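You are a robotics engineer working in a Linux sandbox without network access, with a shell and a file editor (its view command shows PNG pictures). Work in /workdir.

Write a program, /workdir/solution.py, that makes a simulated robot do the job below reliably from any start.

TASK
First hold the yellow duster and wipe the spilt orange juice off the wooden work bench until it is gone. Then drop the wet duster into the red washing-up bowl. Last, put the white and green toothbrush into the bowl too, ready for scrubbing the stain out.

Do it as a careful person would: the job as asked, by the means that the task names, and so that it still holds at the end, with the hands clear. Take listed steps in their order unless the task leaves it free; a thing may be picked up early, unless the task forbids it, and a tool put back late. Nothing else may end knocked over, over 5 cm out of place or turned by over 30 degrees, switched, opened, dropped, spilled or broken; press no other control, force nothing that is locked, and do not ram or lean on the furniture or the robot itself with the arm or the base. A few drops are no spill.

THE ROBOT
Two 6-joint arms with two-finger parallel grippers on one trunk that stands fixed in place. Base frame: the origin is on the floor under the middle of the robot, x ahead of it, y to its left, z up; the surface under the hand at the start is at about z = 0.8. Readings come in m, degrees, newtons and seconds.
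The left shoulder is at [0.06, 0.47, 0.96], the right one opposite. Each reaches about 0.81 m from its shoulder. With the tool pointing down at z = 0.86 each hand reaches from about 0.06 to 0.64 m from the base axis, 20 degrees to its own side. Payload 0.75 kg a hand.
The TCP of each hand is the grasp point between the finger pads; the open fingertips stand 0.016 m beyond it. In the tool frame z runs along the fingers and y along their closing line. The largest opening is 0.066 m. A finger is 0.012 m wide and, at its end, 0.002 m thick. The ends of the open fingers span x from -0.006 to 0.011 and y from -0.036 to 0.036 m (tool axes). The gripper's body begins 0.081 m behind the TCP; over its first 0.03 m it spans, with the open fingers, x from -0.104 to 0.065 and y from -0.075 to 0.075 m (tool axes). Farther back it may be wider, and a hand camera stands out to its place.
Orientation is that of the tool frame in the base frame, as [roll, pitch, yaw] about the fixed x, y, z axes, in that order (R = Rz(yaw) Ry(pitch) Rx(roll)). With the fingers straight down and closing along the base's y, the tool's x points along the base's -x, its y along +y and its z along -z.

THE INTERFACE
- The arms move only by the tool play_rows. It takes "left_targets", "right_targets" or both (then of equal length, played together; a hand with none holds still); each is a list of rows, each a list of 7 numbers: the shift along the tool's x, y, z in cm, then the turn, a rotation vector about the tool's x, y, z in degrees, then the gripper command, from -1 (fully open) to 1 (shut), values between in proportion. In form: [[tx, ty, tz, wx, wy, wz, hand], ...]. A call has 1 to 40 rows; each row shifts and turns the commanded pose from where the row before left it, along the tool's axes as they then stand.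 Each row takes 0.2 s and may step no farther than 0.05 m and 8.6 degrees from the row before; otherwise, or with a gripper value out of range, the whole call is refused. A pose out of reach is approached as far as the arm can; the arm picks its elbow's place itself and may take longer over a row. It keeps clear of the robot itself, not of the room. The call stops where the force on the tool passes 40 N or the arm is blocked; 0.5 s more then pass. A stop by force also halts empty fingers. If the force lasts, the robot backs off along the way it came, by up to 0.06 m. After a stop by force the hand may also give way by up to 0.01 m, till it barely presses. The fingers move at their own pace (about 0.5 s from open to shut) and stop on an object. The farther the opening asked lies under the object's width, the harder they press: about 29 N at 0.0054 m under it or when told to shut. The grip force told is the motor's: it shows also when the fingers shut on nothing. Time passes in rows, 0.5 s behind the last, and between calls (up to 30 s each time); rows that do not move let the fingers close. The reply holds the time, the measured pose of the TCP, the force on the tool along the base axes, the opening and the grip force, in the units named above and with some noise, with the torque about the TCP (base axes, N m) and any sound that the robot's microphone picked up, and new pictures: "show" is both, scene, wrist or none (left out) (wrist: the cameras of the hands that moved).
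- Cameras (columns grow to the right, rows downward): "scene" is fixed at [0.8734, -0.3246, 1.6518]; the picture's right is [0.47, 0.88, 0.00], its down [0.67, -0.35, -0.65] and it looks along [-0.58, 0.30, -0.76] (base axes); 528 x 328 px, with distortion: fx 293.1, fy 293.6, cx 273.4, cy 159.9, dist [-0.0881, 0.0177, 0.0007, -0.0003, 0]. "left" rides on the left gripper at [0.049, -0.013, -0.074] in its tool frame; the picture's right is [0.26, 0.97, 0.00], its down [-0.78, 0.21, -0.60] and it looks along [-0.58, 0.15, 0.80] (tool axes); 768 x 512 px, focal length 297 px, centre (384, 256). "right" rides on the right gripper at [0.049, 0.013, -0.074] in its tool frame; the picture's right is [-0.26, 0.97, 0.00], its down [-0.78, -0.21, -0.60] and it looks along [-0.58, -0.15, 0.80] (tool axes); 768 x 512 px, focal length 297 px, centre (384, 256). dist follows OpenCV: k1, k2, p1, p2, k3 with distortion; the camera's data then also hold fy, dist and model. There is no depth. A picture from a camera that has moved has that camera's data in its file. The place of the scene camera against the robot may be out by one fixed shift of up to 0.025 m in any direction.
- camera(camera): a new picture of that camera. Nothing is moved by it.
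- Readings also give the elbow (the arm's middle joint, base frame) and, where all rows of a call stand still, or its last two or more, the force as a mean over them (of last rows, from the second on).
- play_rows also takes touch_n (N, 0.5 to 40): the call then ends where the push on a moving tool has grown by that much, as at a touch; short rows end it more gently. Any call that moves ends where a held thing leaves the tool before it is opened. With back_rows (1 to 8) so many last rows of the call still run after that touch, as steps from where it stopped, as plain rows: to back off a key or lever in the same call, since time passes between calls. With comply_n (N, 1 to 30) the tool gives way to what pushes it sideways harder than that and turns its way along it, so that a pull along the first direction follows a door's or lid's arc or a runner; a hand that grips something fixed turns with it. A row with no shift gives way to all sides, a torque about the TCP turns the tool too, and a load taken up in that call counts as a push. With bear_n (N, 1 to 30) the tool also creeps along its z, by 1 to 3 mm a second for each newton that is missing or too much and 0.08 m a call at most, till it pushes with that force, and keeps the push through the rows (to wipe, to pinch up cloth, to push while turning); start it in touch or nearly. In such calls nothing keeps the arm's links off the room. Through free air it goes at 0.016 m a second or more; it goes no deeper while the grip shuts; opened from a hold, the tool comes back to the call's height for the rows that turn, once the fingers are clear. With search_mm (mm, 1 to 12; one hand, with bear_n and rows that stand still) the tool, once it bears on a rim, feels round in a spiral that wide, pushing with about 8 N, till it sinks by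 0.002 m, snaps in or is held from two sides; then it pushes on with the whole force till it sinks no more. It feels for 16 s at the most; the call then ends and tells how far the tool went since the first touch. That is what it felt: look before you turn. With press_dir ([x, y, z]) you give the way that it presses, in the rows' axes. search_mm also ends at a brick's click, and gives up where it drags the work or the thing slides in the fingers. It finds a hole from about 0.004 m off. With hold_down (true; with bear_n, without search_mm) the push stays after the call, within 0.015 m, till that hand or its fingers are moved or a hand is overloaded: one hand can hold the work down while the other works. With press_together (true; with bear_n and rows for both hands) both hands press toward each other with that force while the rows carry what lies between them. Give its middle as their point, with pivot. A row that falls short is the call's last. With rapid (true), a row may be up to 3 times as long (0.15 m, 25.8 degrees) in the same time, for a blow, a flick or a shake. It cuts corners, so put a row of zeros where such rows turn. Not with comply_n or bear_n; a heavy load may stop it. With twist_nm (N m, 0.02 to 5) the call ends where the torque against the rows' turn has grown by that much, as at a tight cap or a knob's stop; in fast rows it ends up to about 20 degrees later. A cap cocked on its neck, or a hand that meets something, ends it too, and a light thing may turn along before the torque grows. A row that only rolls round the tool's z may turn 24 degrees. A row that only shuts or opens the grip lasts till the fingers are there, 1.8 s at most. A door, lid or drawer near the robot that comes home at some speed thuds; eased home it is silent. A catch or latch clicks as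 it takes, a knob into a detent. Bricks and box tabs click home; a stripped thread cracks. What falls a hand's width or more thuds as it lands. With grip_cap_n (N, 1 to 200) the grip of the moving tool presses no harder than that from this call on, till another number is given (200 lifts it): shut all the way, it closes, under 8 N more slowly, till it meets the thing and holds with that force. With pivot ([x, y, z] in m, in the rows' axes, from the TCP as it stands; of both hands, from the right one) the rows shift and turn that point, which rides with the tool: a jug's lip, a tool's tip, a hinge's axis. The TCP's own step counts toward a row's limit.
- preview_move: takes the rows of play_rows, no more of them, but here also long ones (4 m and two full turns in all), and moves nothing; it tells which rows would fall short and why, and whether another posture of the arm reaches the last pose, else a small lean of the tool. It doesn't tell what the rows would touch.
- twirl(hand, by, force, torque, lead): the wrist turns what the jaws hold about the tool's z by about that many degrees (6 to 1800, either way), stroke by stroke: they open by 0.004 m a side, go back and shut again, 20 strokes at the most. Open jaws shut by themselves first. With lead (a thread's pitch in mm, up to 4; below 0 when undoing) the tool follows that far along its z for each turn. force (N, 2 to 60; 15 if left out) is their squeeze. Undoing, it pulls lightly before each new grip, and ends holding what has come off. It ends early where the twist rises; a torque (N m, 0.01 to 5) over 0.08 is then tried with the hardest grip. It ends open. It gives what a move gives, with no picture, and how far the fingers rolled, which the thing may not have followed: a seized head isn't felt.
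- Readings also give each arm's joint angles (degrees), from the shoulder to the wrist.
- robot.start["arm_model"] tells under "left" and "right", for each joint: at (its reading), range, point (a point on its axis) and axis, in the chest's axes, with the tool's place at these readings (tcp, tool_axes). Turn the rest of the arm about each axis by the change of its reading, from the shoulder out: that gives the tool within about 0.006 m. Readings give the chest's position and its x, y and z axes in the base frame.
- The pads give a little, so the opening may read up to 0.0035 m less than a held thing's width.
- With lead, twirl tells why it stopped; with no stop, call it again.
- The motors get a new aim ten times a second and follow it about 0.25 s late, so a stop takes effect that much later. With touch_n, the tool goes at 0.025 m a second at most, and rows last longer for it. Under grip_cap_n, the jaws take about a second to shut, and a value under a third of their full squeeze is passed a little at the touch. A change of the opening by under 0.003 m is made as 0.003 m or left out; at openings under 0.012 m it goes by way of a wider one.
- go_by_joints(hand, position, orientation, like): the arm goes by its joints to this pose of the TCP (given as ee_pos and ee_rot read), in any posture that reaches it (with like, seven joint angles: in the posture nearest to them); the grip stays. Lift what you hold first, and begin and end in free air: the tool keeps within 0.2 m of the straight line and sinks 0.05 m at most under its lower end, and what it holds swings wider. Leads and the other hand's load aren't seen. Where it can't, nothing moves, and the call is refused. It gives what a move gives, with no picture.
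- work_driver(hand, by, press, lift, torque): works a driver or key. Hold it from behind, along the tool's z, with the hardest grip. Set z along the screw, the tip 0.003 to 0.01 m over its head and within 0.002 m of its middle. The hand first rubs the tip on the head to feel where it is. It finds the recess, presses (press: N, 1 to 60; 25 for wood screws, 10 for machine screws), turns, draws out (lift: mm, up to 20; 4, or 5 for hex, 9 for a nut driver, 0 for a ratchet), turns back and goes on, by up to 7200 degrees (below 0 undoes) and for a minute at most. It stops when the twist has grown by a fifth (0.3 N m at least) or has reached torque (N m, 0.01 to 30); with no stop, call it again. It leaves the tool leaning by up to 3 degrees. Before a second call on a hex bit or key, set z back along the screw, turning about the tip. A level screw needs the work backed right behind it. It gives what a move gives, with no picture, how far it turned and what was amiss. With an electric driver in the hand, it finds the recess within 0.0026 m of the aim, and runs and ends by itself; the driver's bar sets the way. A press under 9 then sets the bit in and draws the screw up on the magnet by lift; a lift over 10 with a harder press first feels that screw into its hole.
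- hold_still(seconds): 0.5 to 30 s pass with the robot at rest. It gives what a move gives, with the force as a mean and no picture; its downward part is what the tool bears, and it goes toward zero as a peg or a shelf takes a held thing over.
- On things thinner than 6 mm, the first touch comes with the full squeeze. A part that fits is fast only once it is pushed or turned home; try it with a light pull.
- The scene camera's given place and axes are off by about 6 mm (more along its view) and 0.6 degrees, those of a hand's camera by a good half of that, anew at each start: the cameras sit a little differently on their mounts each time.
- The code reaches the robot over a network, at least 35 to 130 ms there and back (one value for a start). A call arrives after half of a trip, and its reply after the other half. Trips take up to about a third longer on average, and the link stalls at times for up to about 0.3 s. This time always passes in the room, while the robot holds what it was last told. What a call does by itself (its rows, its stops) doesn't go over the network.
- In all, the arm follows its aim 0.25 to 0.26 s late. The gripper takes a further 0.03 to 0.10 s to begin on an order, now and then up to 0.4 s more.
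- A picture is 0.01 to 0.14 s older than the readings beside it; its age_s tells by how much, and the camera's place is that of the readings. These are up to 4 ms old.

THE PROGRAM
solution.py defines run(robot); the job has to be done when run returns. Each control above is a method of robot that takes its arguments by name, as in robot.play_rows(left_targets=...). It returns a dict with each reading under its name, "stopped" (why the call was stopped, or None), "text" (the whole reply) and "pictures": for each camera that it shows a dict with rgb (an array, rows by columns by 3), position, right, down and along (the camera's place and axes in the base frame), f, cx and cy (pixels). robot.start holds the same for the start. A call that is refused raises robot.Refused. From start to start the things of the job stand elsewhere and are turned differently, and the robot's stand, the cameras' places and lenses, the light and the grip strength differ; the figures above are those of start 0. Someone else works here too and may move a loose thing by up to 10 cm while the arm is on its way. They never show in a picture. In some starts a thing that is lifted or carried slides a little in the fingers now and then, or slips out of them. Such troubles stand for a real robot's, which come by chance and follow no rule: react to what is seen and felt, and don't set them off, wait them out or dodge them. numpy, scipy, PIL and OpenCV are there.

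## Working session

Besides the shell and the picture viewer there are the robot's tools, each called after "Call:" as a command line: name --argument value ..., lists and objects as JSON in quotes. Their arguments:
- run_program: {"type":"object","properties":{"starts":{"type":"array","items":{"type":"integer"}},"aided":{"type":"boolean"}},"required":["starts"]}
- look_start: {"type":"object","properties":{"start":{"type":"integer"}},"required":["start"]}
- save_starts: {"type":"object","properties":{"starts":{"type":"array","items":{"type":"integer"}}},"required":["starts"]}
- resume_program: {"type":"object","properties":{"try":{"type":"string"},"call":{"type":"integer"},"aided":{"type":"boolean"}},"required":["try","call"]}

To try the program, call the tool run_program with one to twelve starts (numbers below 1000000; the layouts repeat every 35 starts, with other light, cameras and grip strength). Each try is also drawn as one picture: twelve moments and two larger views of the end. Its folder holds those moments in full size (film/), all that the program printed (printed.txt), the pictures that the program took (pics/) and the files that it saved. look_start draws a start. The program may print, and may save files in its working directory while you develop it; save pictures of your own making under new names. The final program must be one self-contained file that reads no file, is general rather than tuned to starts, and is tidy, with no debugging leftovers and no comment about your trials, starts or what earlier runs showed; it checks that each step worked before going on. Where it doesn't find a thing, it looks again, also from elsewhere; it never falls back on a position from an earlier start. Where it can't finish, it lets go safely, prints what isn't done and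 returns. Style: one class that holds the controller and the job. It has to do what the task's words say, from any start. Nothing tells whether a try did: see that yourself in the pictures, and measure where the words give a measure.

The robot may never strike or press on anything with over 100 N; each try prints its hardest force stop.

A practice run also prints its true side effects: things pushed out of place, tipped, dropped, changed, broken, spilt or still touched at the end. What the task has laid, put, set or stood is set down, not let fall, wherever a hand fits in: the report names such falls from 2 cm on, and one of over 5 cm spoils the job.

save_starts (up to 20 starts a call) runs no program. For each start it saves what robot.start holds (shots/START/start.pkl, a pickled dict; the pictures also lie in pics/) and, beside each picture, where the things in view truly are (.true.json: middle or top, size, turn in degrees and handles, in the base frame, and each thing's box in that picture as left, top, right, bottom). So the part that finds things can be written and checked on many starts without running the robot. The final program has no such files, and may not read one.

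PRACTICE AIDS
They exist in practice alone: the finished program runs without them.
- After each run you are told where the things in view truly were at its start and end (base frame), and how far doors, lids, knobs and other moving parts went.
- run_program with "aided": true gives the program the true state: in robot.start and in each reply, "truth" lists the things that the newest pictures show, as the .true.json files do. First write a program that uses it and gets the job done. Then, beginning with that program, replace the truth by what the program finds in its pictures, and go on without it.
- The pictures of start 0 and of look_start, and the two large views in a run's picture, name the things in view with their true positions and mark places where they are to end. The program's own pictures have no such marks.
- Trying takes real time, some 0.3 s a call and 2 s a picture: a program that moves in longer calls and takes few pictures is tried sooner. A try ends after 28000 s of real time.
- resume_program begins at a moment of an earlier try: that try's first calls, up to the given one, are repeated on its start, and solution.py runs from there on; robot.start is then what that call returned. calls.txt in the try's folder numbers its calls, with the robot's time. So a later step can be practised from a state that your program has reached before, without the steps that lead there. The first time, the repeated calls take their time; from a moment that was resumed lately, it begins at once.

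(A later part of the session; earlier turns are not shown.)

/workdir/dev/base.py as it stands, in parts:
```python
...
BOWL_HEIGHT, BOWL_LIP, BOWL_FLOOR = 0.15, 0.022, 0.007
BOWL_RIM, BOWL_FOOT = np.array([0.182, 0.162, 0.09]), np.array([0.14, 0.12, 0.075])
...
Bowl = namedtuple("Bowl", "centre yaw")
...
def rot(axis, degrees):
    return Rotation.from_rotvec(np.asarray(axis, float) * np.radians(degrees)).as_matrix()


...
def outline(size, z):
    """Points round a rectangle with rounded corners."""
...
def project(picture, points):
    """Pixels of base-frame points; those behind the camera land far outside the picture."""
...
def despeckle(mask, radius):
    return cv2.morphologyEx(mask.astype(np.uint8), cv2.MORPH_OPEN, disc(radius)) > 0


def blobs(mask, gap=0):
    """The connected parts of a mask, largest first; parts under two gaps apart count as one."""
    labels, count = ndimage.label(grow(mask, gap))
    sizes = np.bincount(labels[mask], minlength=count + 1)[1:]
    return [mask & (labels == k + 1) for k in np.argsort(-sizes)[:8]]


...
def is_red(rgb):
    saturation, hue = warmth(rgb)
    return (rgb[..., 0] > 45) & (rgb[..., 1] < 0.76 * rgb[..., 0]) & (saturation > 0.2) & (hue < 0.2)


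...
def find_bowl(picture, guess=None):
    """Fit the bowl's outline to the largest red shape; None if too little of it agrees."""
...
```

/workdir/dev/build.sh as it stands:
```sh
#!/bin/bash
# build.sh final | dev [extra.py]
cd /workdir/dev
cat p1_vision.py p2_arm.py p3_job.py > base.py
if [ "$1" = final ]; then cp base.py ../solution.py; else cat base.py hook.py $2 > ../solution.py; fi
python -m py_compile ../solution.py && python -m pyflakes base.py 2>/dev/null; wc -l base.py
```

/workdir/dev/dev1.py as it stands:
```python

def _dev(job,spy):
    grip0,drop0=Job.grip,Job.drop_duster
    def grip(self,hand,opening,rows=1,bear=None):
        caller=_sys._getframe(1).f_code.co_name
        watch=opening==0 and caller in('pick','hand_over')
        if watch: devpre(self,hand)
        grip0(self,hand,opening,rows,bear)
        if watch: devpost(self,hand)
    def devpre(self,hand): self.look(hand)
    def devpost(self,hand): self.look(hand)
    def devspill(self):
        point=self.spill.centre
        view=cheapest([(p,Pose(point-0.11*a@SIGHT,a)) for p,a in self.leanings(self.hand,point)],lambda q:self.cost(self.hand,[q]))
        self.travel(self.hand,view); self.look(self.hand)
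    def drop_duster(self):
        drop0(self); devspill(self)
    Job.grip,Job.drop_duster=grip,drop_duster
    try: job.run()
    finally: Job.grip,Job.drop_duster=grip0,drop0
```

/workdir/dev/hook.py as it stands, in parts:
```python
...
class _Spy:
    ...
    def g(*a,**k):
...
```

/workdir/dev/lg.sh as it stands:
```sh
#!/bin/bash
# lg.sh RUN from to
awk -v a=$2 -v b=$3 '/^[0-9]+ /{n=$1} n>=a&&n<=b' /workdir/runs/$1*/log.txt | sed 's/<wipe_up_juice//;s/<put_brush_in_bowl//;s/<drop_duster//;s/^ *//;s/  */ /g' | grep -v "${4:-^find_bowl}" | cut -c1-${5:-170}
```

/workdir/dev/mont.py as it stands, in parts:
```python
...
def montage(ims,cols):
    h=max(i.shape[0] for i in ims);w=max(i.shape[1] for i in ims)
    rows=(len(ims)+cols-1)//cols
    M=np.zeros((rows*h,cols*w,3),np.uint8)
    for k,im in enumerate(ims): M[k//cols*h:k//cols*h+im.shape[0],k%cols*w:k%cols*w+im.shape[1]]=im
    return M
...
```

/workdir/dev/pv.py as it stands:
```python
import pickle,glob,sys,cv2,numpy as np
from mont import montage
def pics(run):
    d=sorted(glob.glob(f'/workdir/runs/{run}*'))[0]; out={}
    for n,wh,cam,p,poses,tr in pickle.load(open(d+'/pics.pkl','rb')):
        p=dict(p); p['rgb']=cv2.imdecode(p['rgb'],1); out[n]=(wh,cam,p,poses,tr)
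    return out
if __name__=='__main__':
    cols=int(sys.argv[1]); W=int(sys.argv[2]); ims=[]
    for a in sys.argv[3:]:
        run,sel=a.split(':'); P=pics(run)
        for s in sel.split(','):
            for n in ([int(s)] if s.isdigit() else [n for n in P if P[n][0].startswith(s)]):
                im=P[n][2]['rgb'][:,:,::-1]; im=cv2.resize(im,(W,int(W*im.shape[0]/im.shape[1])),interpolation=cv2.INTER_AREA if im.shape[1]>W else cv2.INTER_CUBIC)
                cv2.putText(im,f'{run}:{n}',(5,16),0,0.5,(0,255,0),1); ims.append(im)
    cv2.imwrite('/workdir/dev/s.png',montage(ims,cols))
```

View /workdir/dev/s.png

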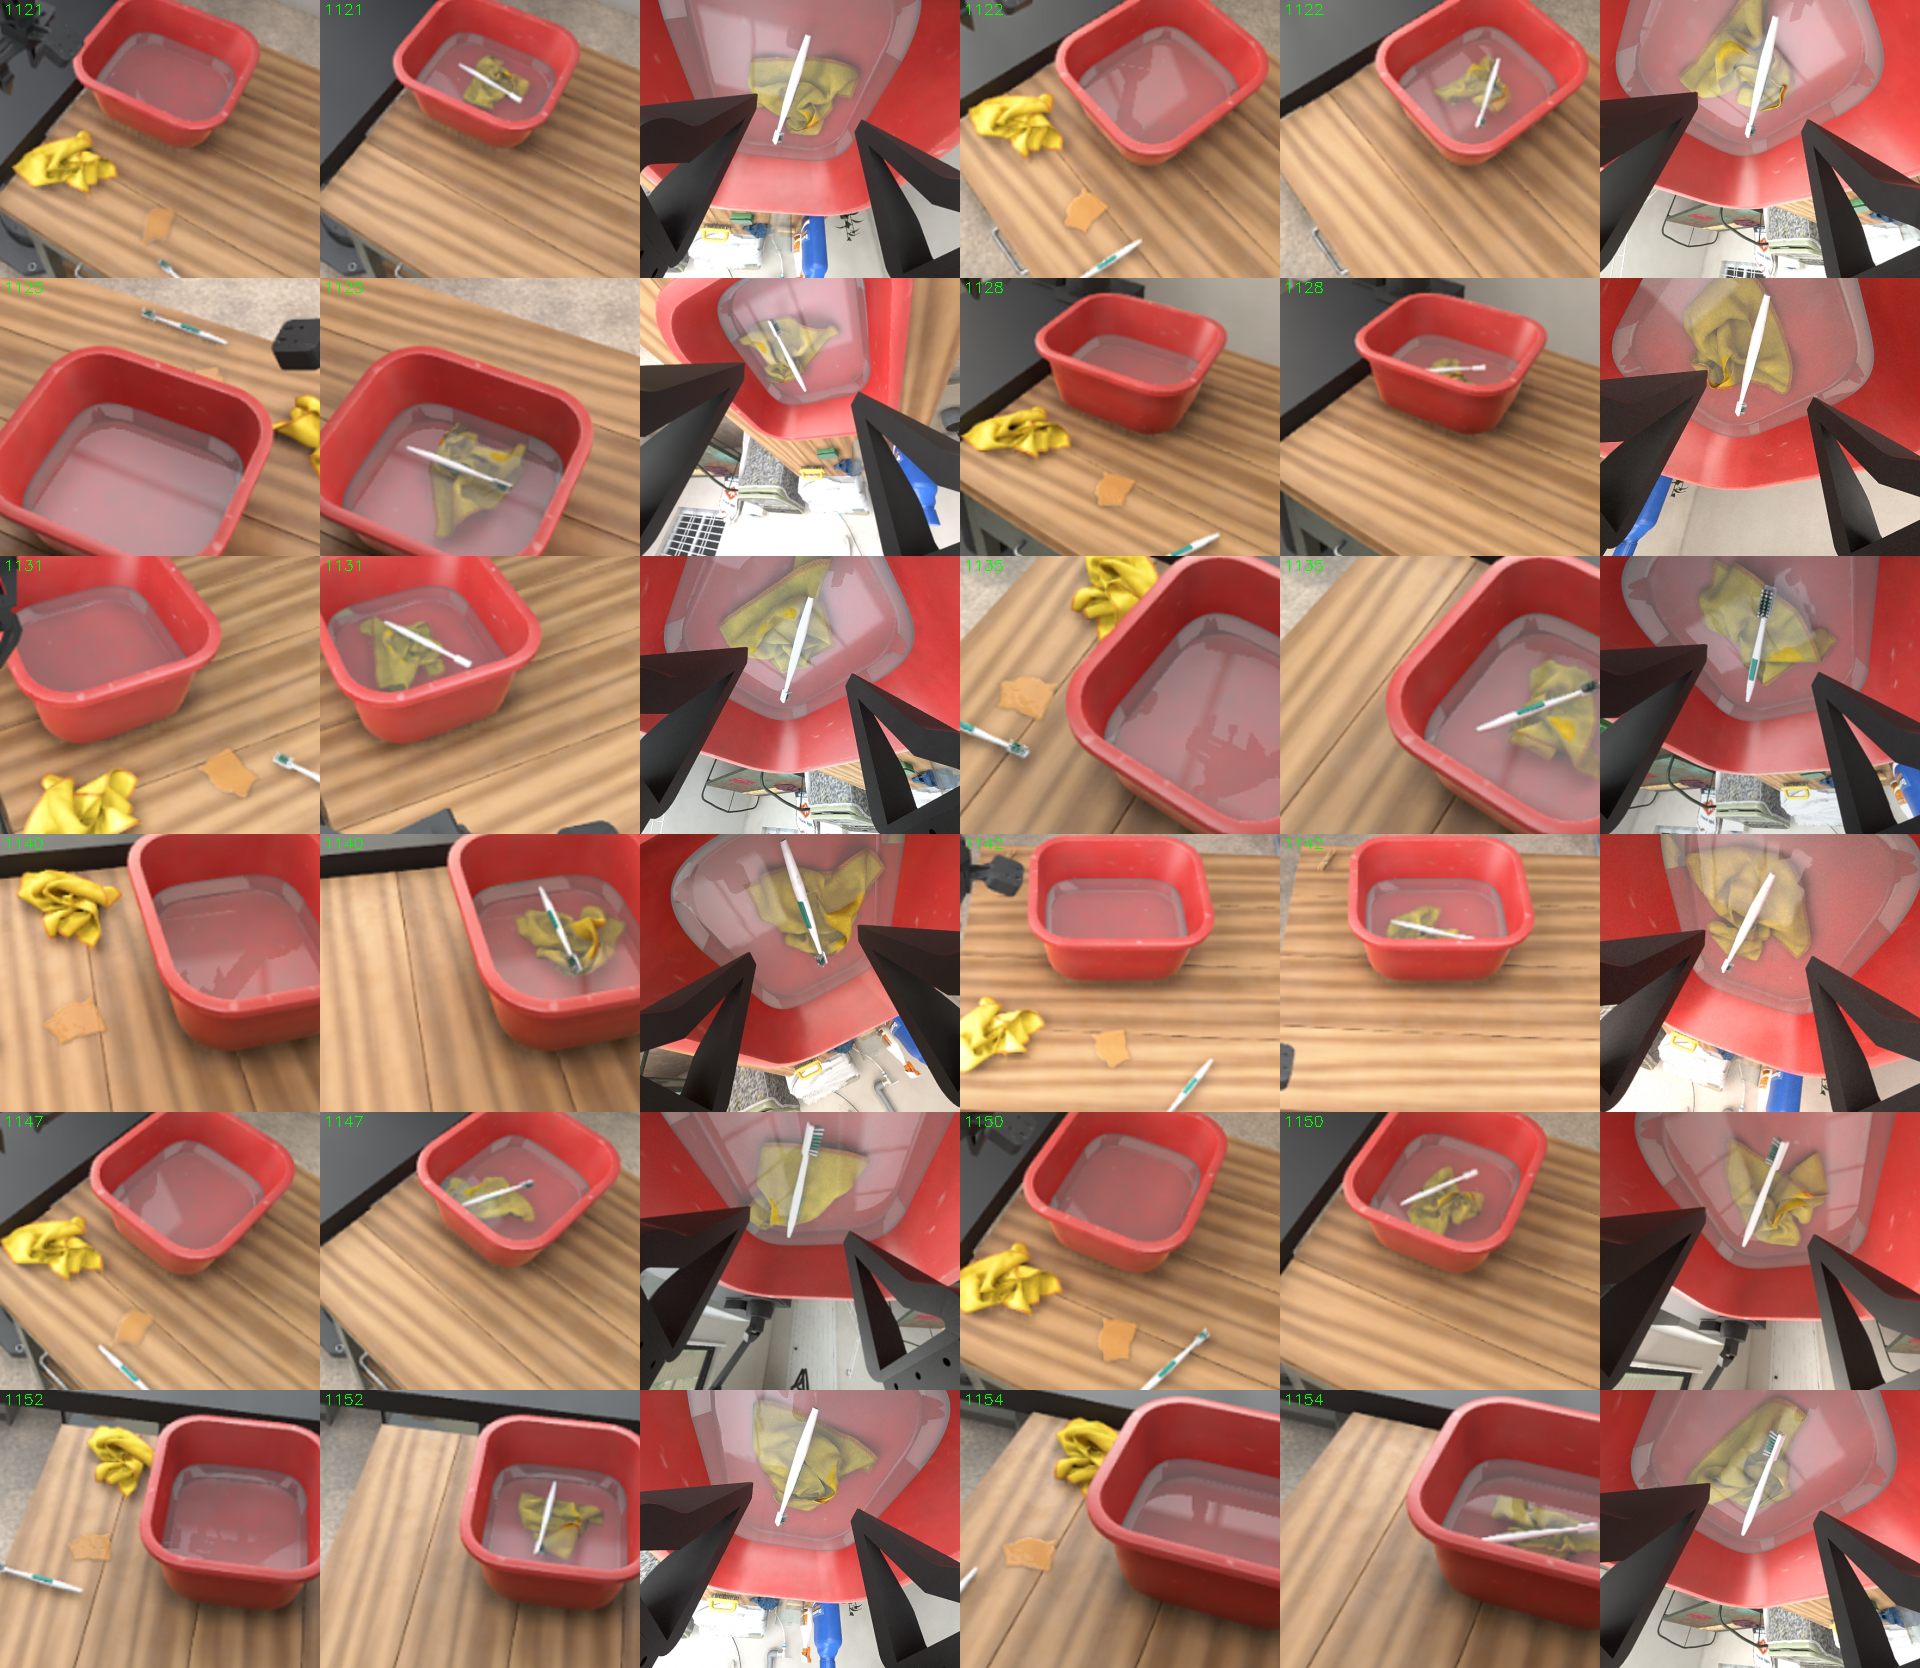

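```bash
cd /workdir/dev; python mock.py 0 4 9 19 20 22 25 31; ./build.sh dev dev1.py
```

```text
0 0.03lay hh0.028 0.106 0.126 0.3 0.051 
4 0.026lay hh0.029 0.106 0.126 1.6 0.026 
9 0.026lay hh0.029 0.072 0.105 2.6 0.041 
19 0.026lay hh0.028 0.106 0.105 2.0 0.026 
20 0.022put_b hh0.028 0.106 0.126 0.5 0.037 
22 0.021lay hh0.029 0.106 0.126 1.1 0.045 
25 0.027wipe hh9.000 0.106 0.126 1.4 0.027 
31 0.026lay hh0.029 0.106 0.126 1.2 0.028 
1231 base.py
```

Call:
run_program --starts '[1155,1162,1167,1169,1171,1172,1173,1176,1178,1179,1183,1186]'

```text
start 1155: the program ran to its end; ended at 172 s after 121 calls; force stops 0; side effects: none; picture: runs/027_start1155/film.png
truly, at the start (base frame, m): yellow duster middle [0.291, -0.143, 0.814], its own corners [[0.394, -0.111, 0.802], [0.368, -0.18, 0.81], [0.176, -0.209, 0.788], [0.276, -0.047, 0.801]], 32% lying open; washing up bowl middle [0.36, 0.116, 0.875], turned -177.0 degrees; old toothbrush middle [0.536, -0.24, 0.808], turned -11.0 degrees; clothes peg middle [0.27, 0.36, 0.805], turned -111.0 degrees; clothes peg middle [0.34, 0.356, 0.805], turned -103.0 degrees; clothes peg middle [0.41, 0.352, 0.805], turned -75.0 degrees
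truly, at the end (base frame, m): washing up bowl middle [0.36, 0.116, 0.875], turned -177.0 degrees; old toothbrush middle [0.363, 0.119, 0.852], turned -143.0 degrees; clothes peg middle [0.27, 0.36, 0.805], turned -111.0 degrees; clothes peg middle [0.34, 0.356, 0.805], turned -103.0 degrees; clothes peg middle [0.41, 0.352, 0.805], turned -75.0 degrees
truly, parts that move: left bench drawer slides from 0 (shut) to 320 (open) mm: 0 at the start, 0 to 0 on the way, 0 at the end
[54 t83.8] Done: wipe up the juice
[63 t97.2] Done: drop the duster into the bowl
[99 t145.5] Setback: the bowl has been moved
[103 t148.2] Setback: the bowl has been moved
[116 t164.8] Done: put the toothbrush into the bowl

start 1162: the program ran to its end; ended at 165 s after 113 calls; force stops 0; side effects: none; picture: runs/027_start1162/film.png
truly, at the start (base frame, m): yellow duster middle [0.291, -0.093, 0.814], its own corners [[0.394, -0.061, 0.802], [0.368, -0.13, 0.81], [0.176, -0.159, 0.788], [0.276, 0.003, 0.801]], 32% lying open; washing up bowl middle [0.42, 0.17, 0.875], turned -90.0 degrees; old toothbrush middle [0.485, -0.226, 0.808], turned 15.0 degrees; clothes peg middle [0.27, 0.41, 0.805], turned -111.0 degrees; clothes peg middle [0.34, 0.406, 0.805], turned -103.0 degrees
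truly, at the end (base frame, m): yellow duster middle [0.424, 0.19, 0.824], its own corners [[0.431, 0.146, 0.808], [0.421, 0.22, 0.806], [0.358, 0.125, 0.808], [0.402, 0.267, 0.806]], 20% lying open; washing up bowl middle [0.42, 0.17, 0.875], turned -90.0 degrees; old toothbrush middle [0.422, 0.156, 0.851], turned 117.0 degrees; clothes peg middle [0.27, 0.41, 0.805], turned -111.0 degrees; clothes peg middle [0.34, 0.406, 0.805], turned -103.0 degrees; clothes peg middle [0.41, 0.402, 0.805], turned -75.0 degrees
truly, parts that move: left bench drawer slides from 0 (shut) to 320 (open) mm: 0 at the start, 0 to 0 on the way, 0 at the end; middle bench drawer slides from 0 (shut) to 320 (open) mm: 0 at the start, 0 to 0 on the way, 0 at the end
[54 t88.6] Done: wipe up the juice
[63 t104.9] Done: drop the duster into the bowl
[108 t158.2] Done: put the toothbrush into the bowl

start 1167: the program ran to its end; ended at 177 s after 118 calls; force stops 1, the hardest at 40 N; side effects: none; picture: runs/027_start1167/film.png
truly, at the start (base frame, m): yellow duster middle [0.291, -0.143, 0.814], its own corners [[0.394, -0.111, 0.802], [0.368, -0.18, 0.81], [0.176, -0.209, 0.788], [0.276, -0.047, 0.801]], 32% lying open; washing up bowl middle [0.42, 0.12, 0.875], turned -90.0 degrees; old toothbrush middle [0.653, -0.217, 0.808], turned 75.0 degrees; clothes peg middle [0.27, 0.36, 0.805], turned -111.0 degrees
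truly, at the end (base frame, m): yellow duster middle [0.402, 0.154, 0.822], its own corners [[0.443, 0.158, 0.809], [0.429, 0.056, 0.817], [0.393, 0.059, 0.818], [0.322, 0.179, 0.813]], 21% lying open; washing up bowl middle [0.42, 0.12, 0.875], turned -90.0 degrees; old toothbrush middle [0.404, 0.135, 0.852], turned 61.0 degrees
truly, parts that move: left bench drawer slides from 0 (shut) to 320 (open) mm: 0 at the start, 0 to 0 on the way, 0 at the end; middle bench drawer slides from 0 (shut) to 320 (open) mm: 0 at the start, 0 to 0 on the way, 0 at the end
[56 t96.2] Done: wipe up the juice
[65 t111.9] Done: drop the duster into the bowl
[113 t169.5] Done: put the toothbrush into the bowl

start 1169: the program ran to its end; ended at 181 s after 115 calls; force stops 0; side effects: none; picture: runs/027_start1169/film.png
truly, at the start (base frame, m): yellow duster middle [0.291, -0.143, 0.814], its own corners [[0.394, -0.111, 0.802], [0.368, -0.18, 0.81], [0.176, -0.209, 0.788], [0.276, -0.047, 0.801]], 32% lying open; washing up bowl middle [0.374, 0.12, 0.875], turned 3.0 degrees; old toothbrush middle [0.572, -0.264, 0.808], turned -169.0 degrees; clothes peg middle [0.27, 0.36, 0.805], turned -111.0 degrees
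truly, at the end (base frame, m): yellow duster middle [0.361, 0.149, 0.822], its own corners [[0.438, 0.134, 0.817], [0.342, 0.151, 0.806], [0.301, 0.046, 0.816], [0.294, 0.236, 0.814]], 29% lying open; washing up bowl middle [0.374, 0.12, 0.875], turned 3.0 degrees; old toothbrush middle [0.356, 0.114, 0.851], turned 45.0 degrees
truly, parts that move: left bench drawer slides from 0 (shut) to 320 (open) mm: 0 at the start, 0 to 0 on the way, 0 at the end; middle bench drawer slides from 0 (shut) to 320 (open) mm: 0 at the start, 0 to 0 on the way, 0 at the end
[54 t92.6] Done: wipe up the juice
[63 t107.5] Done: drop the duster into the bowl
[110 t172.8] Done: put the toothbrush into the bowl

start 1171: the program ran to its end; ended at 190 s after 124 calls; force stops 1, the hardest at 40 N; side effects: none; picture: runs/027_start1171/film.png
truly, at the start (base frame, m): yellow duster middle [0.291, -0.093, 0.814], its own corners [[0.394, -0.061, 0.802], [0.368, -0.13, 0.81], [0.176, -0.159, 0.788], [0.276, 0.003, 0.801]], 32% lying open; washing up bowl middle [0.42, 0.17, 0.875], turned -90.0 degrees; old toothbrush middle [0.657, -0.189, 0.808], turned 177.0 degrees
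truly, at the end (base frame, m): yellow duster middle [0.407, 0.152, 0.824], its own corners [[0.439, 0.111, 0.805], [0.363, 0.131, 0.809], [0.409, 0.086, 0.808], [0.408, 0.231, 0.816]], 20% lying open; washing up bowl middle [0.42, 0.17, 0.875], turned -90.0 degrees; old toothbrush middle [0.423, 0.167, 0.853], turned -63.0 degrees; clothes peg middle [0.27, 0.41, 0.805], turned -111.0 degrees; clothes peg middle [0.34, 0.406, 0.805], turned -103.0 degrees; clothes peg middle [0.41, 0.402, 0.805], turned -75.0 degrees
truly, parts that move: middle bench drawer slides from 0 (shut) to 320 (open) mm: 0 at the start, 0 to 0 on the way, 0 at the end; left bench drawer slides from 0 (shut) to 320 (open) mm: 0 at the start, 0 to 0 on the way, 0 at the end
[54 t94.0] Done: wipe up the juice
[63 t109.9] Done: drop the duster into the bowl
[69 t116.0] Setback: the toothbrush is no longer where it was seen
[119 t183.0] Done: put the toothbrush into the bowl

start 1172: the program ran to its end; ended at 172 s after 114 calls; force stops 0; side effects: none; picture: runs/027_start1172/film.png
truly, at the start (base frame, m): yellow duster middle [0.291, -0.143, 0.814], its own corners [[0.394, -0.111, 0.802], [0.368, -0.18, 0.81], [0.176, -0.209, 0.788], [0.276, -0.047, 0.801]], 32% lying open; washing up bowl middle [0.42, 0.12, 0.875], turned -90.0 degrees; old toothbrush middle [0.637, -0.265, 0.808], turned -29.0 degrees; clothes peg middle [0.27, 0.36, 0.805], turned -111.0 degrees; clothes peg middle [0.34, 0.356, 0.805], turned -103.0 degrees; clothes peg middle [0.41, 0.352, 0.805], turned -75.0 degrees
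truly, at the end (base frame, m): washing up bowl middle [0.42, 0.12, 0.875], turned -90.0 degrees; old toothbrush middle [0.391, 0.129, 0.851], turned 54.0 degrees; clothes peg middle [0.27, 0.36, 0.805], turned -111.0 degrees; clothes peg middle [0.34, 0.356, 0.805], turned -103.0 degrees; clothes peg middle [0.41, 0.352, 0.805], turned -75.0 degrees
truly, parts that move: left bench drawer slides from 0 (shut) to 320 (open) mm: 0 at the start, 0 to 0 on the way, 0 at the end; middle bench drawer slides from 0 (shut) to 320 (open) mm: 0 at the start, 0 to 0 on the way, 0 at the end
[54 t84.4] Done: wipe up the juice
[63 t100.3] Done: drop the duster into the bowl
[109 t163.2] Done: put the toothbrush into the bowl

start 1173: the program ran to its end; ended at 188 s after 127 calls; force stops 0; side effects: none; picture: runs/027_start1173/film.png
truly, at the start (base frame, m): yellow duster middle [0.291, -0.093, 0.814], its own corners [[0.394, -0.061, 0.802], [0.368, -0.13, 0.81], [0.176, -0.159, 0.788], [0.276, 0.003, 0.801]], 32% lying open; washing up bowl middle [0.409, 0.166, 0.875], turned -175.0 degrees; old toothbrush middle [0.661, -0.2, 0.808], turned 16.0 degrees; clothes peg middle [0.27, 0.41, 0.805], turned -111.0 degrees; clothes peg middle [0.34, 0.406, 0.805], turned -103.0 degrees
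truly, at the end (base frame, m): yellow duster middle [0.418, 0.168, 0.825], its own corners [[0.417, 0.115, 0.82], [0.404, 0.22, 0.808], [0.327, 0.11, 0.805], [0.397, 0.268, 0.815]], 21% lying open; washing up bowl middle [0.409, 0.166, 0.875], turned -175.0 degrees; old toothbrush middle [0.398, 0.178, 0.85], turned -140.0 degrees; clothes peg middle [0.27, 0.41, 0.805], turned -111.0 degrees; clothes peg middle [0.34, 0.406, 0.805], turned -103.0 degrees; clothes peg middle [0.41, 0.402, 0.805], turned -75.0 degrees
truly, parts that move: middle bench drawer slides from 0 (shut) to 320 (open) mm: 0 at the start, 0 to 0 on the way, 0 at the end
[56 t89.6] Done: wipe up the juice
[65 t104.9] Done: drop the duster into the bowl
[73 t110.9] Setback: the toothbrush is no longer where it was seen
[122 t180.5] Done: put the toothbrush into the bowl

start 1176: the program ran to its end; ended at 186 s after 125 calls; force stops 0; side effects: none; picture: runs/027_start1176/film.png
truly, at the start (base frame, m): yellow duster middle [0.291, -0.093, 0.814], its own corners [[0.394, -0.061, 0.802], [0.368, -0.13, 0.81], [0.176, -0.159, 0.788], [0.276, 0.003, 0.801]], 32% lying open; washing up bowl middle [0.42, 0.17, 0.875], turned -90.0 degrees; old toothbrush middle [0.504, -0.206, 0.808], turned -180.0 degrees
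truly, at the end (base frame, m): yellow duster middle [0.415, 0.171, 0.821], its own corners [[0.436, 0.149, 0.805], [0.437, 0.105, 0.824], [0.379, 0.093, 0.805], [0.391, 0.242, 0.811]], 21% lying open; washing up bowl middle [0.42, 0.17, 0.875], turned -90.0 degrees; old toothbrush middle [0.444, 0.171, 0.851], turned -57.0 degrees; clothes peg middle [0.27, 0.41, 0.805], turned -111.0 degrees; clothes peg middle [0.34, 0.406, 0.805], turned -103.0 degrees; clothes peg middle [0.41, 0.402, 0.805], turned -75.0 degrees
truly, parts that move: left bench drawer slides from 0 (shut) to 320 (open) mm: 0 at the start, 0 to 0 on the way, 0 at the end; middle bench drawer slides from 0 (shut) to 320 (open) mm: 0 at the start, 0 to 0 on the way, 0 at the end
[54 t95.0] Done: wipe up the juice
[63 t110.5] Done: drop the duster into the bowl
[71 t117.4] Setback: the toothbrush is no longer where it was seen
[120 t179.7] Done: put the toothbrush into the bowl

start 1178: the program ran to its end; ended at 176 s after 115 calls; force stops 0; side effects: none; picture: runs/027_start1178/film.png
truly, at the start (base frame, m): yellow duster middle [0.291, -0.093, 0.814], its own corners [[0.394, -0.061, 0.802], [0.368, -0.13, 0.81], [0.176, -0.159, 0.788], [0.276, 0.003, 0.801]], 32% lying open; washing up bowl middle [0.42, 0.17, 0.875], turned -90.0 degrees; old toothbrush middle [0.525, -0.202, 0.808], turned -158.0 degrees; clothes peg middle [0.27, 0.41, 0.805], turned -111.0 degrees; clothes peg middle [0.34, 0.406, 0.805], turned -103.0 degrees
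truly, at the end (base frame, m): yellow duster middle [0.417, 0.146, 0.822], its own corners [[0.497, 0.155, 0.807], [0.4, 0.123, 0.805], [0.36, 0.095, 0.805], [0.388, 0.206, 0.808]], 22% lying open; washing up bowl middle [0.42, 0.17, 0.875], turned -90.0 degrees; old toothbrush middle [0.399, 0.167, 0.851], turned -121.0 degrees; clothes peg middle [0.27, 0.41, 0.805], turned -111.0 degrees; clothes peg middle [0.34, 0.406, 0.805], turned -103.0 degrees; clothes peg middle [0.41, 0.402, 0.805], turned -75.0 degrees
truly, parts that move: left bench drawer slides from 0 (shut) to 320 (open) mm: 0 at the start, 0 to 0 on the way, 0 at the end; middle bench drawer slides from 0 (shut) to 320 (open) mm: 0 at the start, 0 to 0 on the way, 0 at the end
[54 t96.9] Done: wipe up the juice
[63 t111.1] Done: drop the duster into the bowl
[110 t168.5] Done: put the toothbrush into the bowl

start 1179: the program ran to its end; ended at 209 s after 159 calls; force stops 0; side effects: none; picture: runs/027_start1179/film.png
truly, at the start (base frame, m): yellow duster middle [0.341, -0.143, 0.814], its own corners [[0.444, -0.111, 0.802], [0.418, -0.18, 0.81], [0.226, -0.209, 0.788], [0.326, -0.047, 0.801]], 32% lying open; washing up bowl middle [0.495, 0.133, 0.875], turned 0.0 degrees; old toothbrush middle [0.525, -0.279, 0.808], turned -5.0 degrees; clothes peg middle [0.32, 0.36, 0.805], turned -111.0 degrees
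truly, at the end (base frame, m): yellow duster middle [0.49, 0.153, 0.824], its own corners [[0.509, 0.099, 0.806], [0.473, 0.139, 0.805], [0.382, 0.132, 0.81], [0.528, 0.245, 0.813]], 22% lying open; washing up bowl middle [0.495, 0.133, 0.875], turned 0.0 degrees; old toothbrush middle [0.475, 0.12, 0.852], turned 164.0 degrees; clothes peg middle [0.32, 0.36, 0.805], turned -111.0 degrees; clothes peg middle [0.39, 0.356, 0.805], turned -103.0 degrees; clothes peg middle [0.46, 0.352, 0.805], turned -75.0 degrees
truly, parts that move: left bench drawer slides from 0 (shut) to 320 (open) mm: 0 at the start, 0 to 0 on the way, 0 at the end; middle bench drawer slides from 0 (shut) to 320 (open) mm: 0 at the start, 0 to 0 on the way, 0 at the end
[54 t86.6] Done: wipe up the juice
[63 t100.2] Done: drop the duster into the bowl
[83 t119.4] Setback: the toothbrush has slipped out
[105 t139.0] Setback: the toothbrush has slipped out
[154 t201.9] Done: put the toothbrush into the bowl

start 1183: the program ran to its end; ended at 176 s after 116 calls; force stops 0; side effects: none; picture: runs/027_start1183/film.png
truly, at the start (base frame, m): yellow duster middle [0.291, -0.093, 0.814], its own corners [[0.394, -0.061, 0.802], [0.368, -0.13, 0.81], [0.176, -0.159, 0.788], [0.276, 0.003, 0.801]], 32% lying open; washing up bowl middle [0.426, 0.182, 0.875], turned -1.0 degrees; old toothbrush middle [0.646, -0.181, 0.808], turned -80.0 degrees; clothes peg middle [0.27, 0.41, 0.805], turned -111.0 degrees
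truly, at the end (base frame, m): yellow duster middle [0.428, 0.189, 0.827], its own corners [[0.451, 0.104, 0.815], [0.373, 0.191, 0.805], [0.341, 0.172, 0.812], [0.477, 0.203, 0.805]], 19% lying open; washing up bowl middle [0.426, 0.182, 0.875], turned -1.0 degrees; old toothbrush middle [0.399, 0.159, 0.852], turned 2.0 degrees
truly, parts that move: left bench drawer slides from 0 (shut) to 320 (open) mm: 0 at the start, 0 to 0 on the way, 0 at the end; middle bench drawer slides from 0 (shut) to 320 (open) mm: 0 at the start, 0 to 0 on the way, 0 at the end
[54 t88.0] Done: wipe up the juice
[63 t102.3] Done: drop the duster into the bowl
[111 t169.3] Done: put the toothbrush into the bowl

start 1186: the program ran to its end; ended at 156 s after 96 calls; force stops 0; side effects: none; picture: runs/027_start1186/film.png
truly, at the start (base frame, m): yellow duster middle [0.291, -0.193, 0.814], its own corners [[0.394, -0.161, 0.802], [0.368, -0.23, 0.81], [0.176, -0.259, 0.788], [0.276, -0.097, 0.801]], 32% lying open; washing up bowl middle [0.42, 0.07, 0.875], turned -90.0 degrees; old toothbrush middle [0.658, -0.225, 0.808], turned -105.0 degrees; clothes peg middle [0.27, 0.31, 0.805], turned -111.0 degrees; clothes peg middle [0.34, 0.306, 0.805], turned -103.0 degrees
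truly, at the end (base frame, m): yellow duster middle [0.382, 0.055, 0.826], its own corners [[0.434, 0.081, 0.811], [0.376, 0.058, 0.81], [0.382, -0.033, 0.813], [0.368, 0.093, 0.805]], 21% lying open; washing up bowl middle [0.42, 0.07, 0.875], turned -90.0 degrees; old toothbrush middle [0.442, 0.083, 0.851], turned -119.0 degrees; clothes peg middle [0.27, 0.31, 0.805], turned -111.0 degrees; clothes peg middle [0.34, 0.306, 0.805], turned -103.0 degrees
truly, parts that move: left bench drawer slides from 0 (shut) to 320 (open) mm: 0 at the start, 0 to 0 on the way, 0 at the end; middle bench drawer slides from 0 (shut) to 320 (open) mm: 0 at the start, 0 to 0 on the way, 0 at the end
[54 t94.2] Done: wipe up the juice
[63 t111.9] Done: drop the duster into the bowl
[91 t148.0] Done: put the toothbrush into the bowl
```

```bash
cd /workdir/dev; ./lg.sh 027_start1155 94 110 'XXX' 150; grep find_bowl ../runs/027_start1155/log.txt | awk '{$1=$1};1' | cut -c14- | tr '\n' ' '; echo; for r in 1167 1171 1179; do echo == $r; grep -B3 -A2 "STOP=[^N]" ../runs/027_start$r/log.txt | grep -v "^  " | cut -c1-190; done; python pv.py 3 640 027_start1155:99,103,108,109
```

```text
94 grip<grip<hand_over R2 t130.9 [371,-167,1032] F[0,-2,3] w65.5 q[21,8,106,66,72,-27]
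95 glide<back_off<hand_over R4 t132.2 [393,-250,1065] F[-1,1,-9] w65.5 q[7,6,102,62,87,-25]
96 glide<back_off<hand_over L4 t133.6 [397,-59,1072] F[13,-17,1] w8.5 q[50,23,74,43,34,-133]
97 travel<park<hand_over R10 t136.2 [302,-471,1109] F[11,1,7] w65.5 q[-2,-28,108,2,91,-2]
cheapest -> Pose([0.33 0.114 0.824],z[ 0.2 0.17 -0.97],h40)
98 travel<_dev L39 t145.5 [295,86,993] F[-7,16,-5] w8.5 q[65,20,76,-14,87,106]
99 refit_bowl<check_bowl scene
find_bowl -> Bowl([0.383 0.109],1)
#### Setback: the bowl has been moved
100 grip<grip<regroup R1 t146.4 [300,-473,1108] F[7,1,2] w65.5 q[-2,-28,108,1,91,-2]
101 refit_bowl<_dev scene
find_bowl -> Bowl([0.384 0.109],1)
cheapest -> Pose([0.361 0.109 0.824],z[ 0.2 0.17 -0.97],h40)
102 travel<_dev L2 t148.2 [324,81,991] F[-10,16,-6] w8.5 q[62,24,70,-14,88,103]
103 refit_bowl<check_bowl scene
find_bowl -> Bowl([0.355 0.113],1)
#### Setback: the bowl has been moved
104 grip<grip<regroup R1 t149.1 [300,-474,1108] F[7,1,2] w65.5 q[-2,-28,108,1,91,-2]
105 refit_bowl<_dev scene
find_bowl -> Bowl([0.367 0.11 ],2)
cheapest -> Pose([0.344 0.111 0.824],z[ 0.2 0.17 -0.97],h40)
106 travel<_dev L2 t151.0 [311,82,980] F[9,-17,3] w8.5 q[63,24,73,-14,88,104]
107 refit_bowl<check_bowl scene
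find_bowl -> Bowl([0.362 0.111],1)
108 glide<lay L11 t153.9 [344,108,849] F[1,-3,5] w8.5 q[58,30,90,-16,63,106]
109 touch_down<lay L5b t155.5 [344,108,839] F[0,0,5] w8.5 q[58,31,90,-17,62,106]
110 touch_down<lay L5b t157.1 [344,108,831] F[1,-2,6] w8.5 q[58,32,91,-17,60,107]
Bowl([0.35 0.119],1) Bowl([0.35 0.119],1) Bowl([0.353 0.113],1) Bowl([0.358 0.112],1) None Bowl([0.353 0.113],1) Bowl([0.383 0.109],1) Bowl([0.384 0.109],1) Bowl([0.355 0.113],1) Bowl([0.367 0.11 ],2) Bowl([0.362 0.111],1) None 
== 1167
79 devpre<grip<pick right
80 grip<grip<pick R2 t124.8 [655,-239,829] F[16,3,0] w34.3 q[15,53,55,28,53,-71] STOP=stopped in row 1 (right hand): the force on the tool passed its limit at 40 N (the readings are from aft
81 grip<grip<pick R2 t126.0 [653,-238,829] F[2,0,-1] w11.2 q[15,53,55,28,53,-71]
82 devpost<grip<pick right
== 1171
87 devpre<grip<pick right
88 grip<grip<pick R2 t134.1 [605,-114,823] F[10,8,1] w27.1 q[36,52,59,-16,41,40] STOP=stopped in row 1 (right hand): the force on the tool passed its limit at 40 N (the readings are from aft
89 grip<grip<pick R2 t135.4 [605,-115,823] F[8,6,0] w10.9 q[36,52,59,-16,41,40]
90 devpost<grip<pick right
== 1179
82 glide<back_off<take_brush R4 t116.3 [466,-280,888] F[8,3,-8] w10.9 q[29,18,101,-12,51,43]
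83 travel<hand_over<put_brush_in_bowl R12 t119.4 [421,-240,924] F[0,0,-1] w0.0 q[23,15,99,24,64,12] STOP=stopped in row 6 (right hand): the held thing left the tool; the commanded pose is no
#### Setback: the toothbrush has slipped out
84 grip<grip<regroup L1 t120.2 [298,472,1109] F[1,0,0] w66.1 q[-2,-28,108,2,91,-2]
--
102 devpre<grip<pick right
103 grip<grip<pick R2 t136.9 [402,-257,817] F[-3,0,6] w10.9 q[36,18,118,-17,31,48]
104 devpost<grip<pick right
105 glide<back_off<take_brush R4 t139.0 [374,-262,896] F[1,0,1] w0.0 q[38,6,118,-13,47,45] STOP=stopped in row 4 (right hand): the held thing left the tool; the commanded pose is now the mea
#### Setback: the toothbrush has slipped out
106 grip<grip<regroup L1 t139.7 [298,472,1109] F[1,0,0] w66.1 q[-2,-29,108,2,91,-2]Traceback (most recent call last):
  File "/workdir/dev/pv.py", line 14, in <module>
    im=P[n][2]['rgb'][:,:,::-1]; im=cv2.resize(im,(W,int(W*im.shape[0]/im.shape[1])),interpolation=cv2.INTER_AREA if im.shape[1]>W else cv2.INTER_CUBIC)
       ~^^^
KeyError: 108
```

View /workdir/dev/s.png

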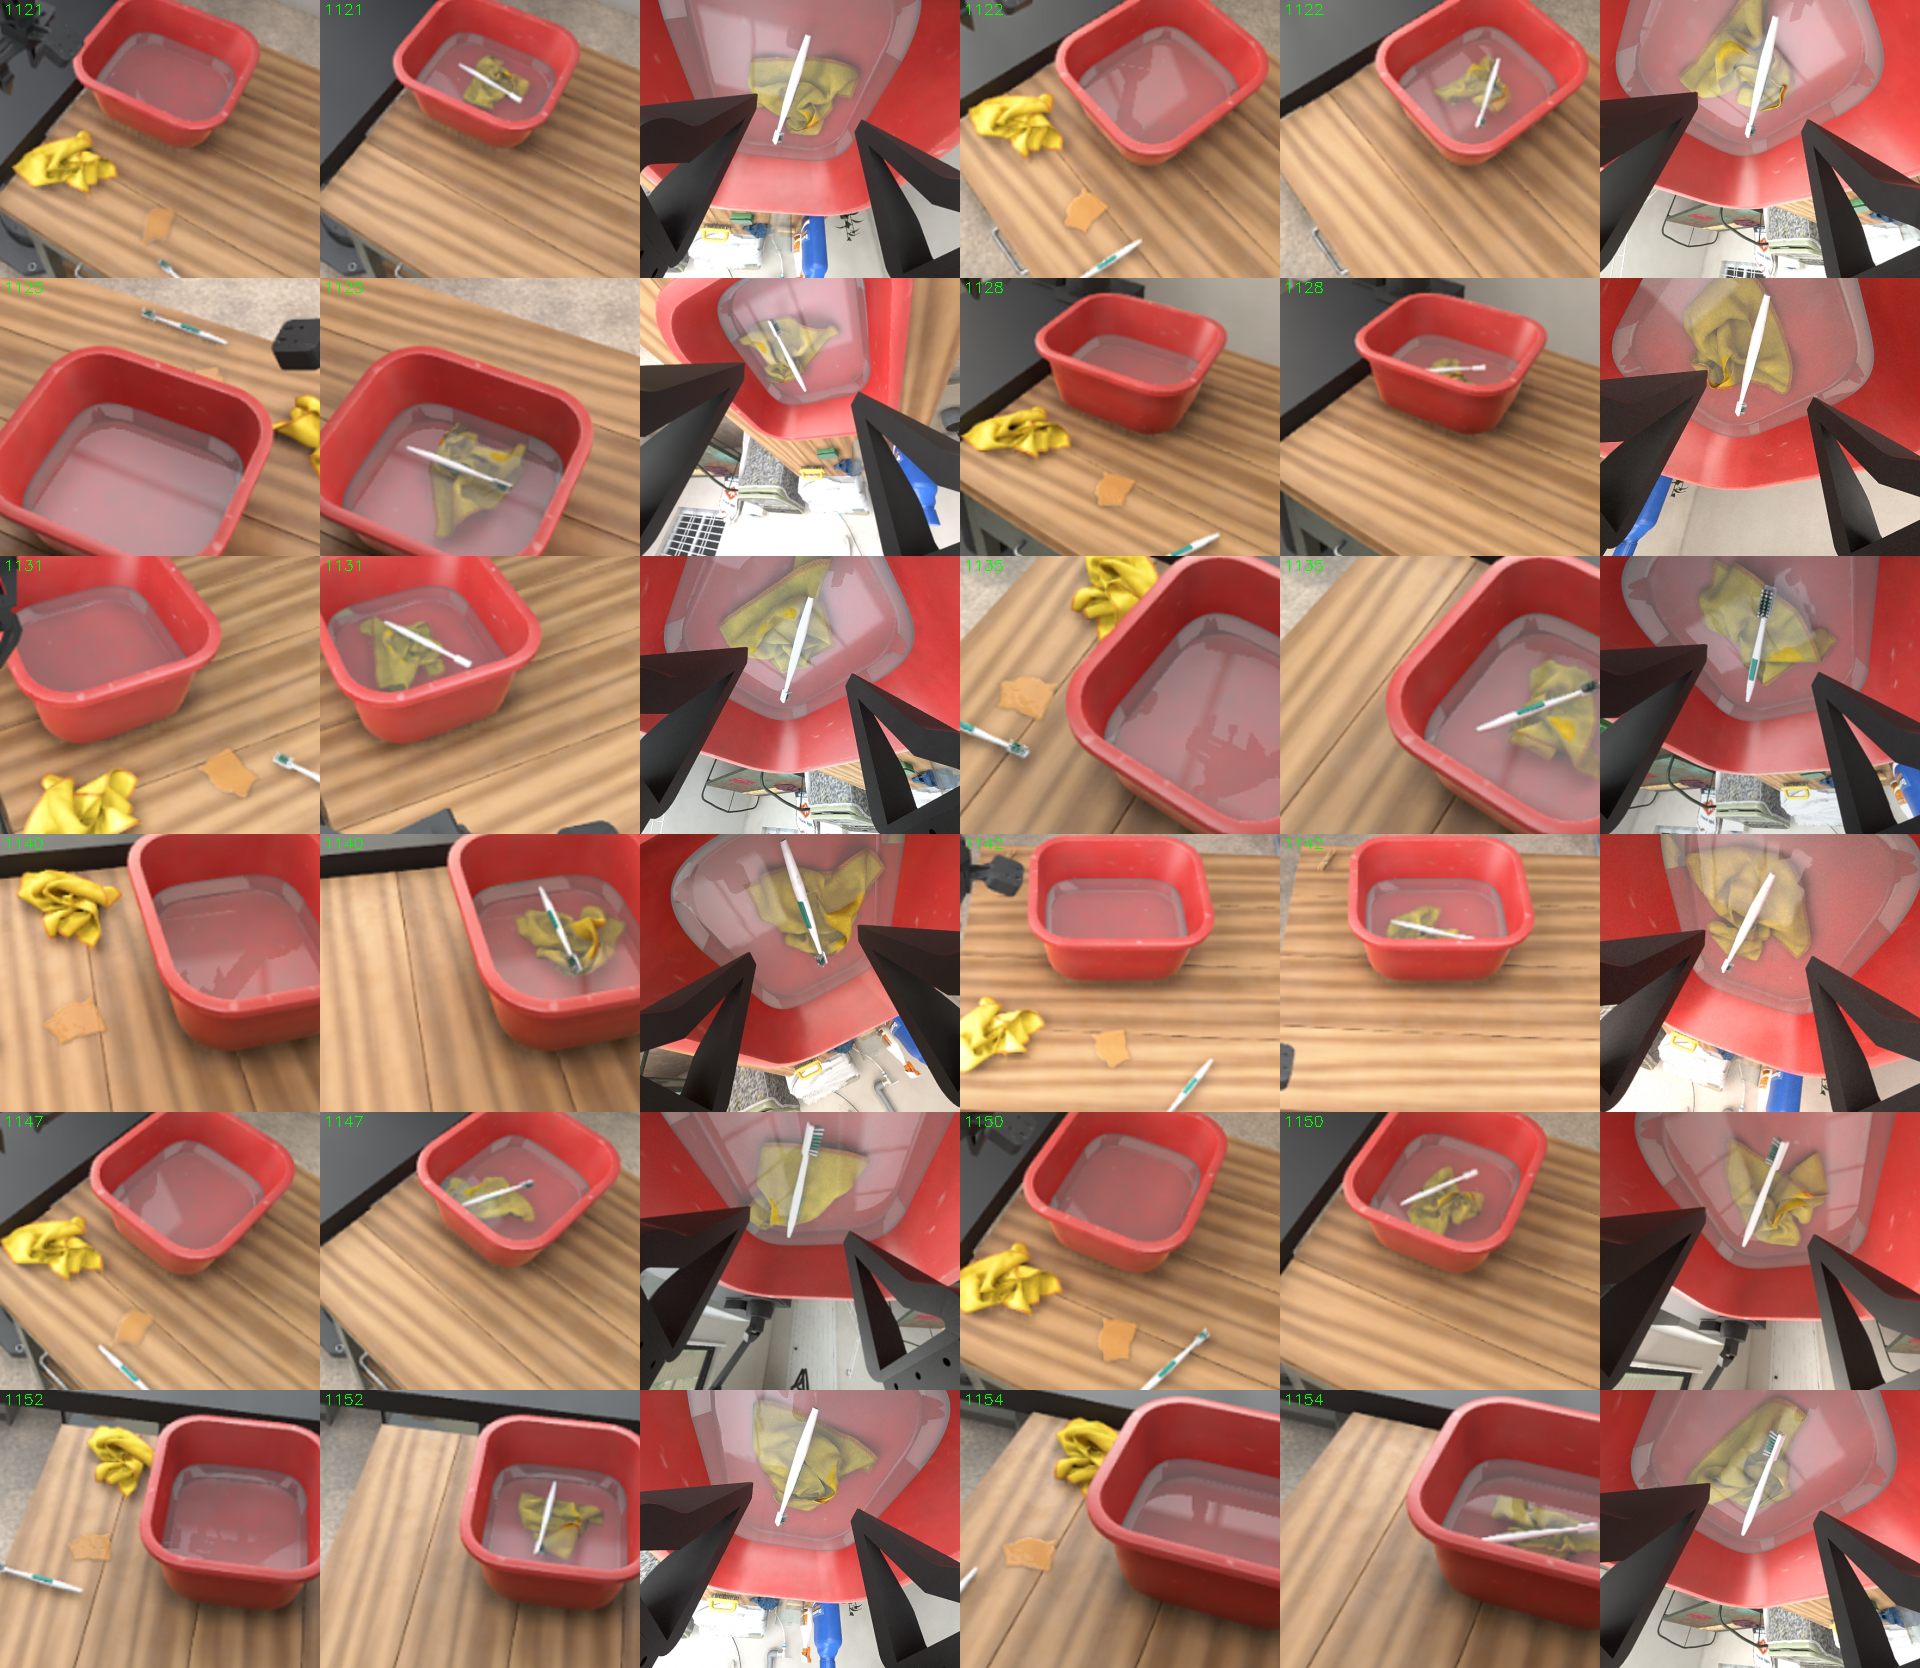

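```bash
cd /workdir/dev; python - <<'EOF'
from base import *
from pv import pics
from mont import montage
P=pics('027_start1155'); ims=[]; g=Bowl(np.array([0.353,0.113,0.8]),1)
for n in [n for n in P if P[n][1]=='scene' and n>56][1:7]:
    p=P[n][2]; b=find_bowl(p,g)
    rgb = cv2.GaussianBlur(p["rgb"].astype(np.float32), (0, 0), 0.7) + 1.0
    m=blobs(despeckle(is_red(rgb), 1), gap=6)[0]
    im=p['rgb'][:,:,::-1].copy(); u=project(p,g.centre+0.1*Z).astype(int); S=3
    im=cv2.resize(im,None,fx=S,fy=S,interpolation=cv2.INTER_CUBIC)
    c,_=cv2.findContours(cv2.resize(m.astype(np.uint8),None,fx=S,fy=S,interpolation=cv2.INTER_NEAREST),cv2.RETR_LIST,cv2.CHAIN_APPROX_NONE); cv2.drawContours(im,c,-1,(255,255,0),1)
    if b:
        o=outline(BOWL_RIM,BOWL_HEIGHT)@rot(Z,b.yaw).T+b.centre; cv2.polylines(im,[(project(p,o)*S+1).astype(np.int32)],True,(0,255,0),1)
    im=cv2.copyMakeBorder(im,300,300,300,300,0)[u[1]*S+300-200:u[1]*S+300+220,u[0]*S+300-270:u[0]*S+300+270].copy()
    cv2.putText(im,f'{n} {b and b.centre[:2].round(3)}',(3,14),0,0.5,(0,255,0),1); ims.append(im)
cv2.imwrite('s.png',montage(ims,3))
EOF
```

```text
(no output)
```

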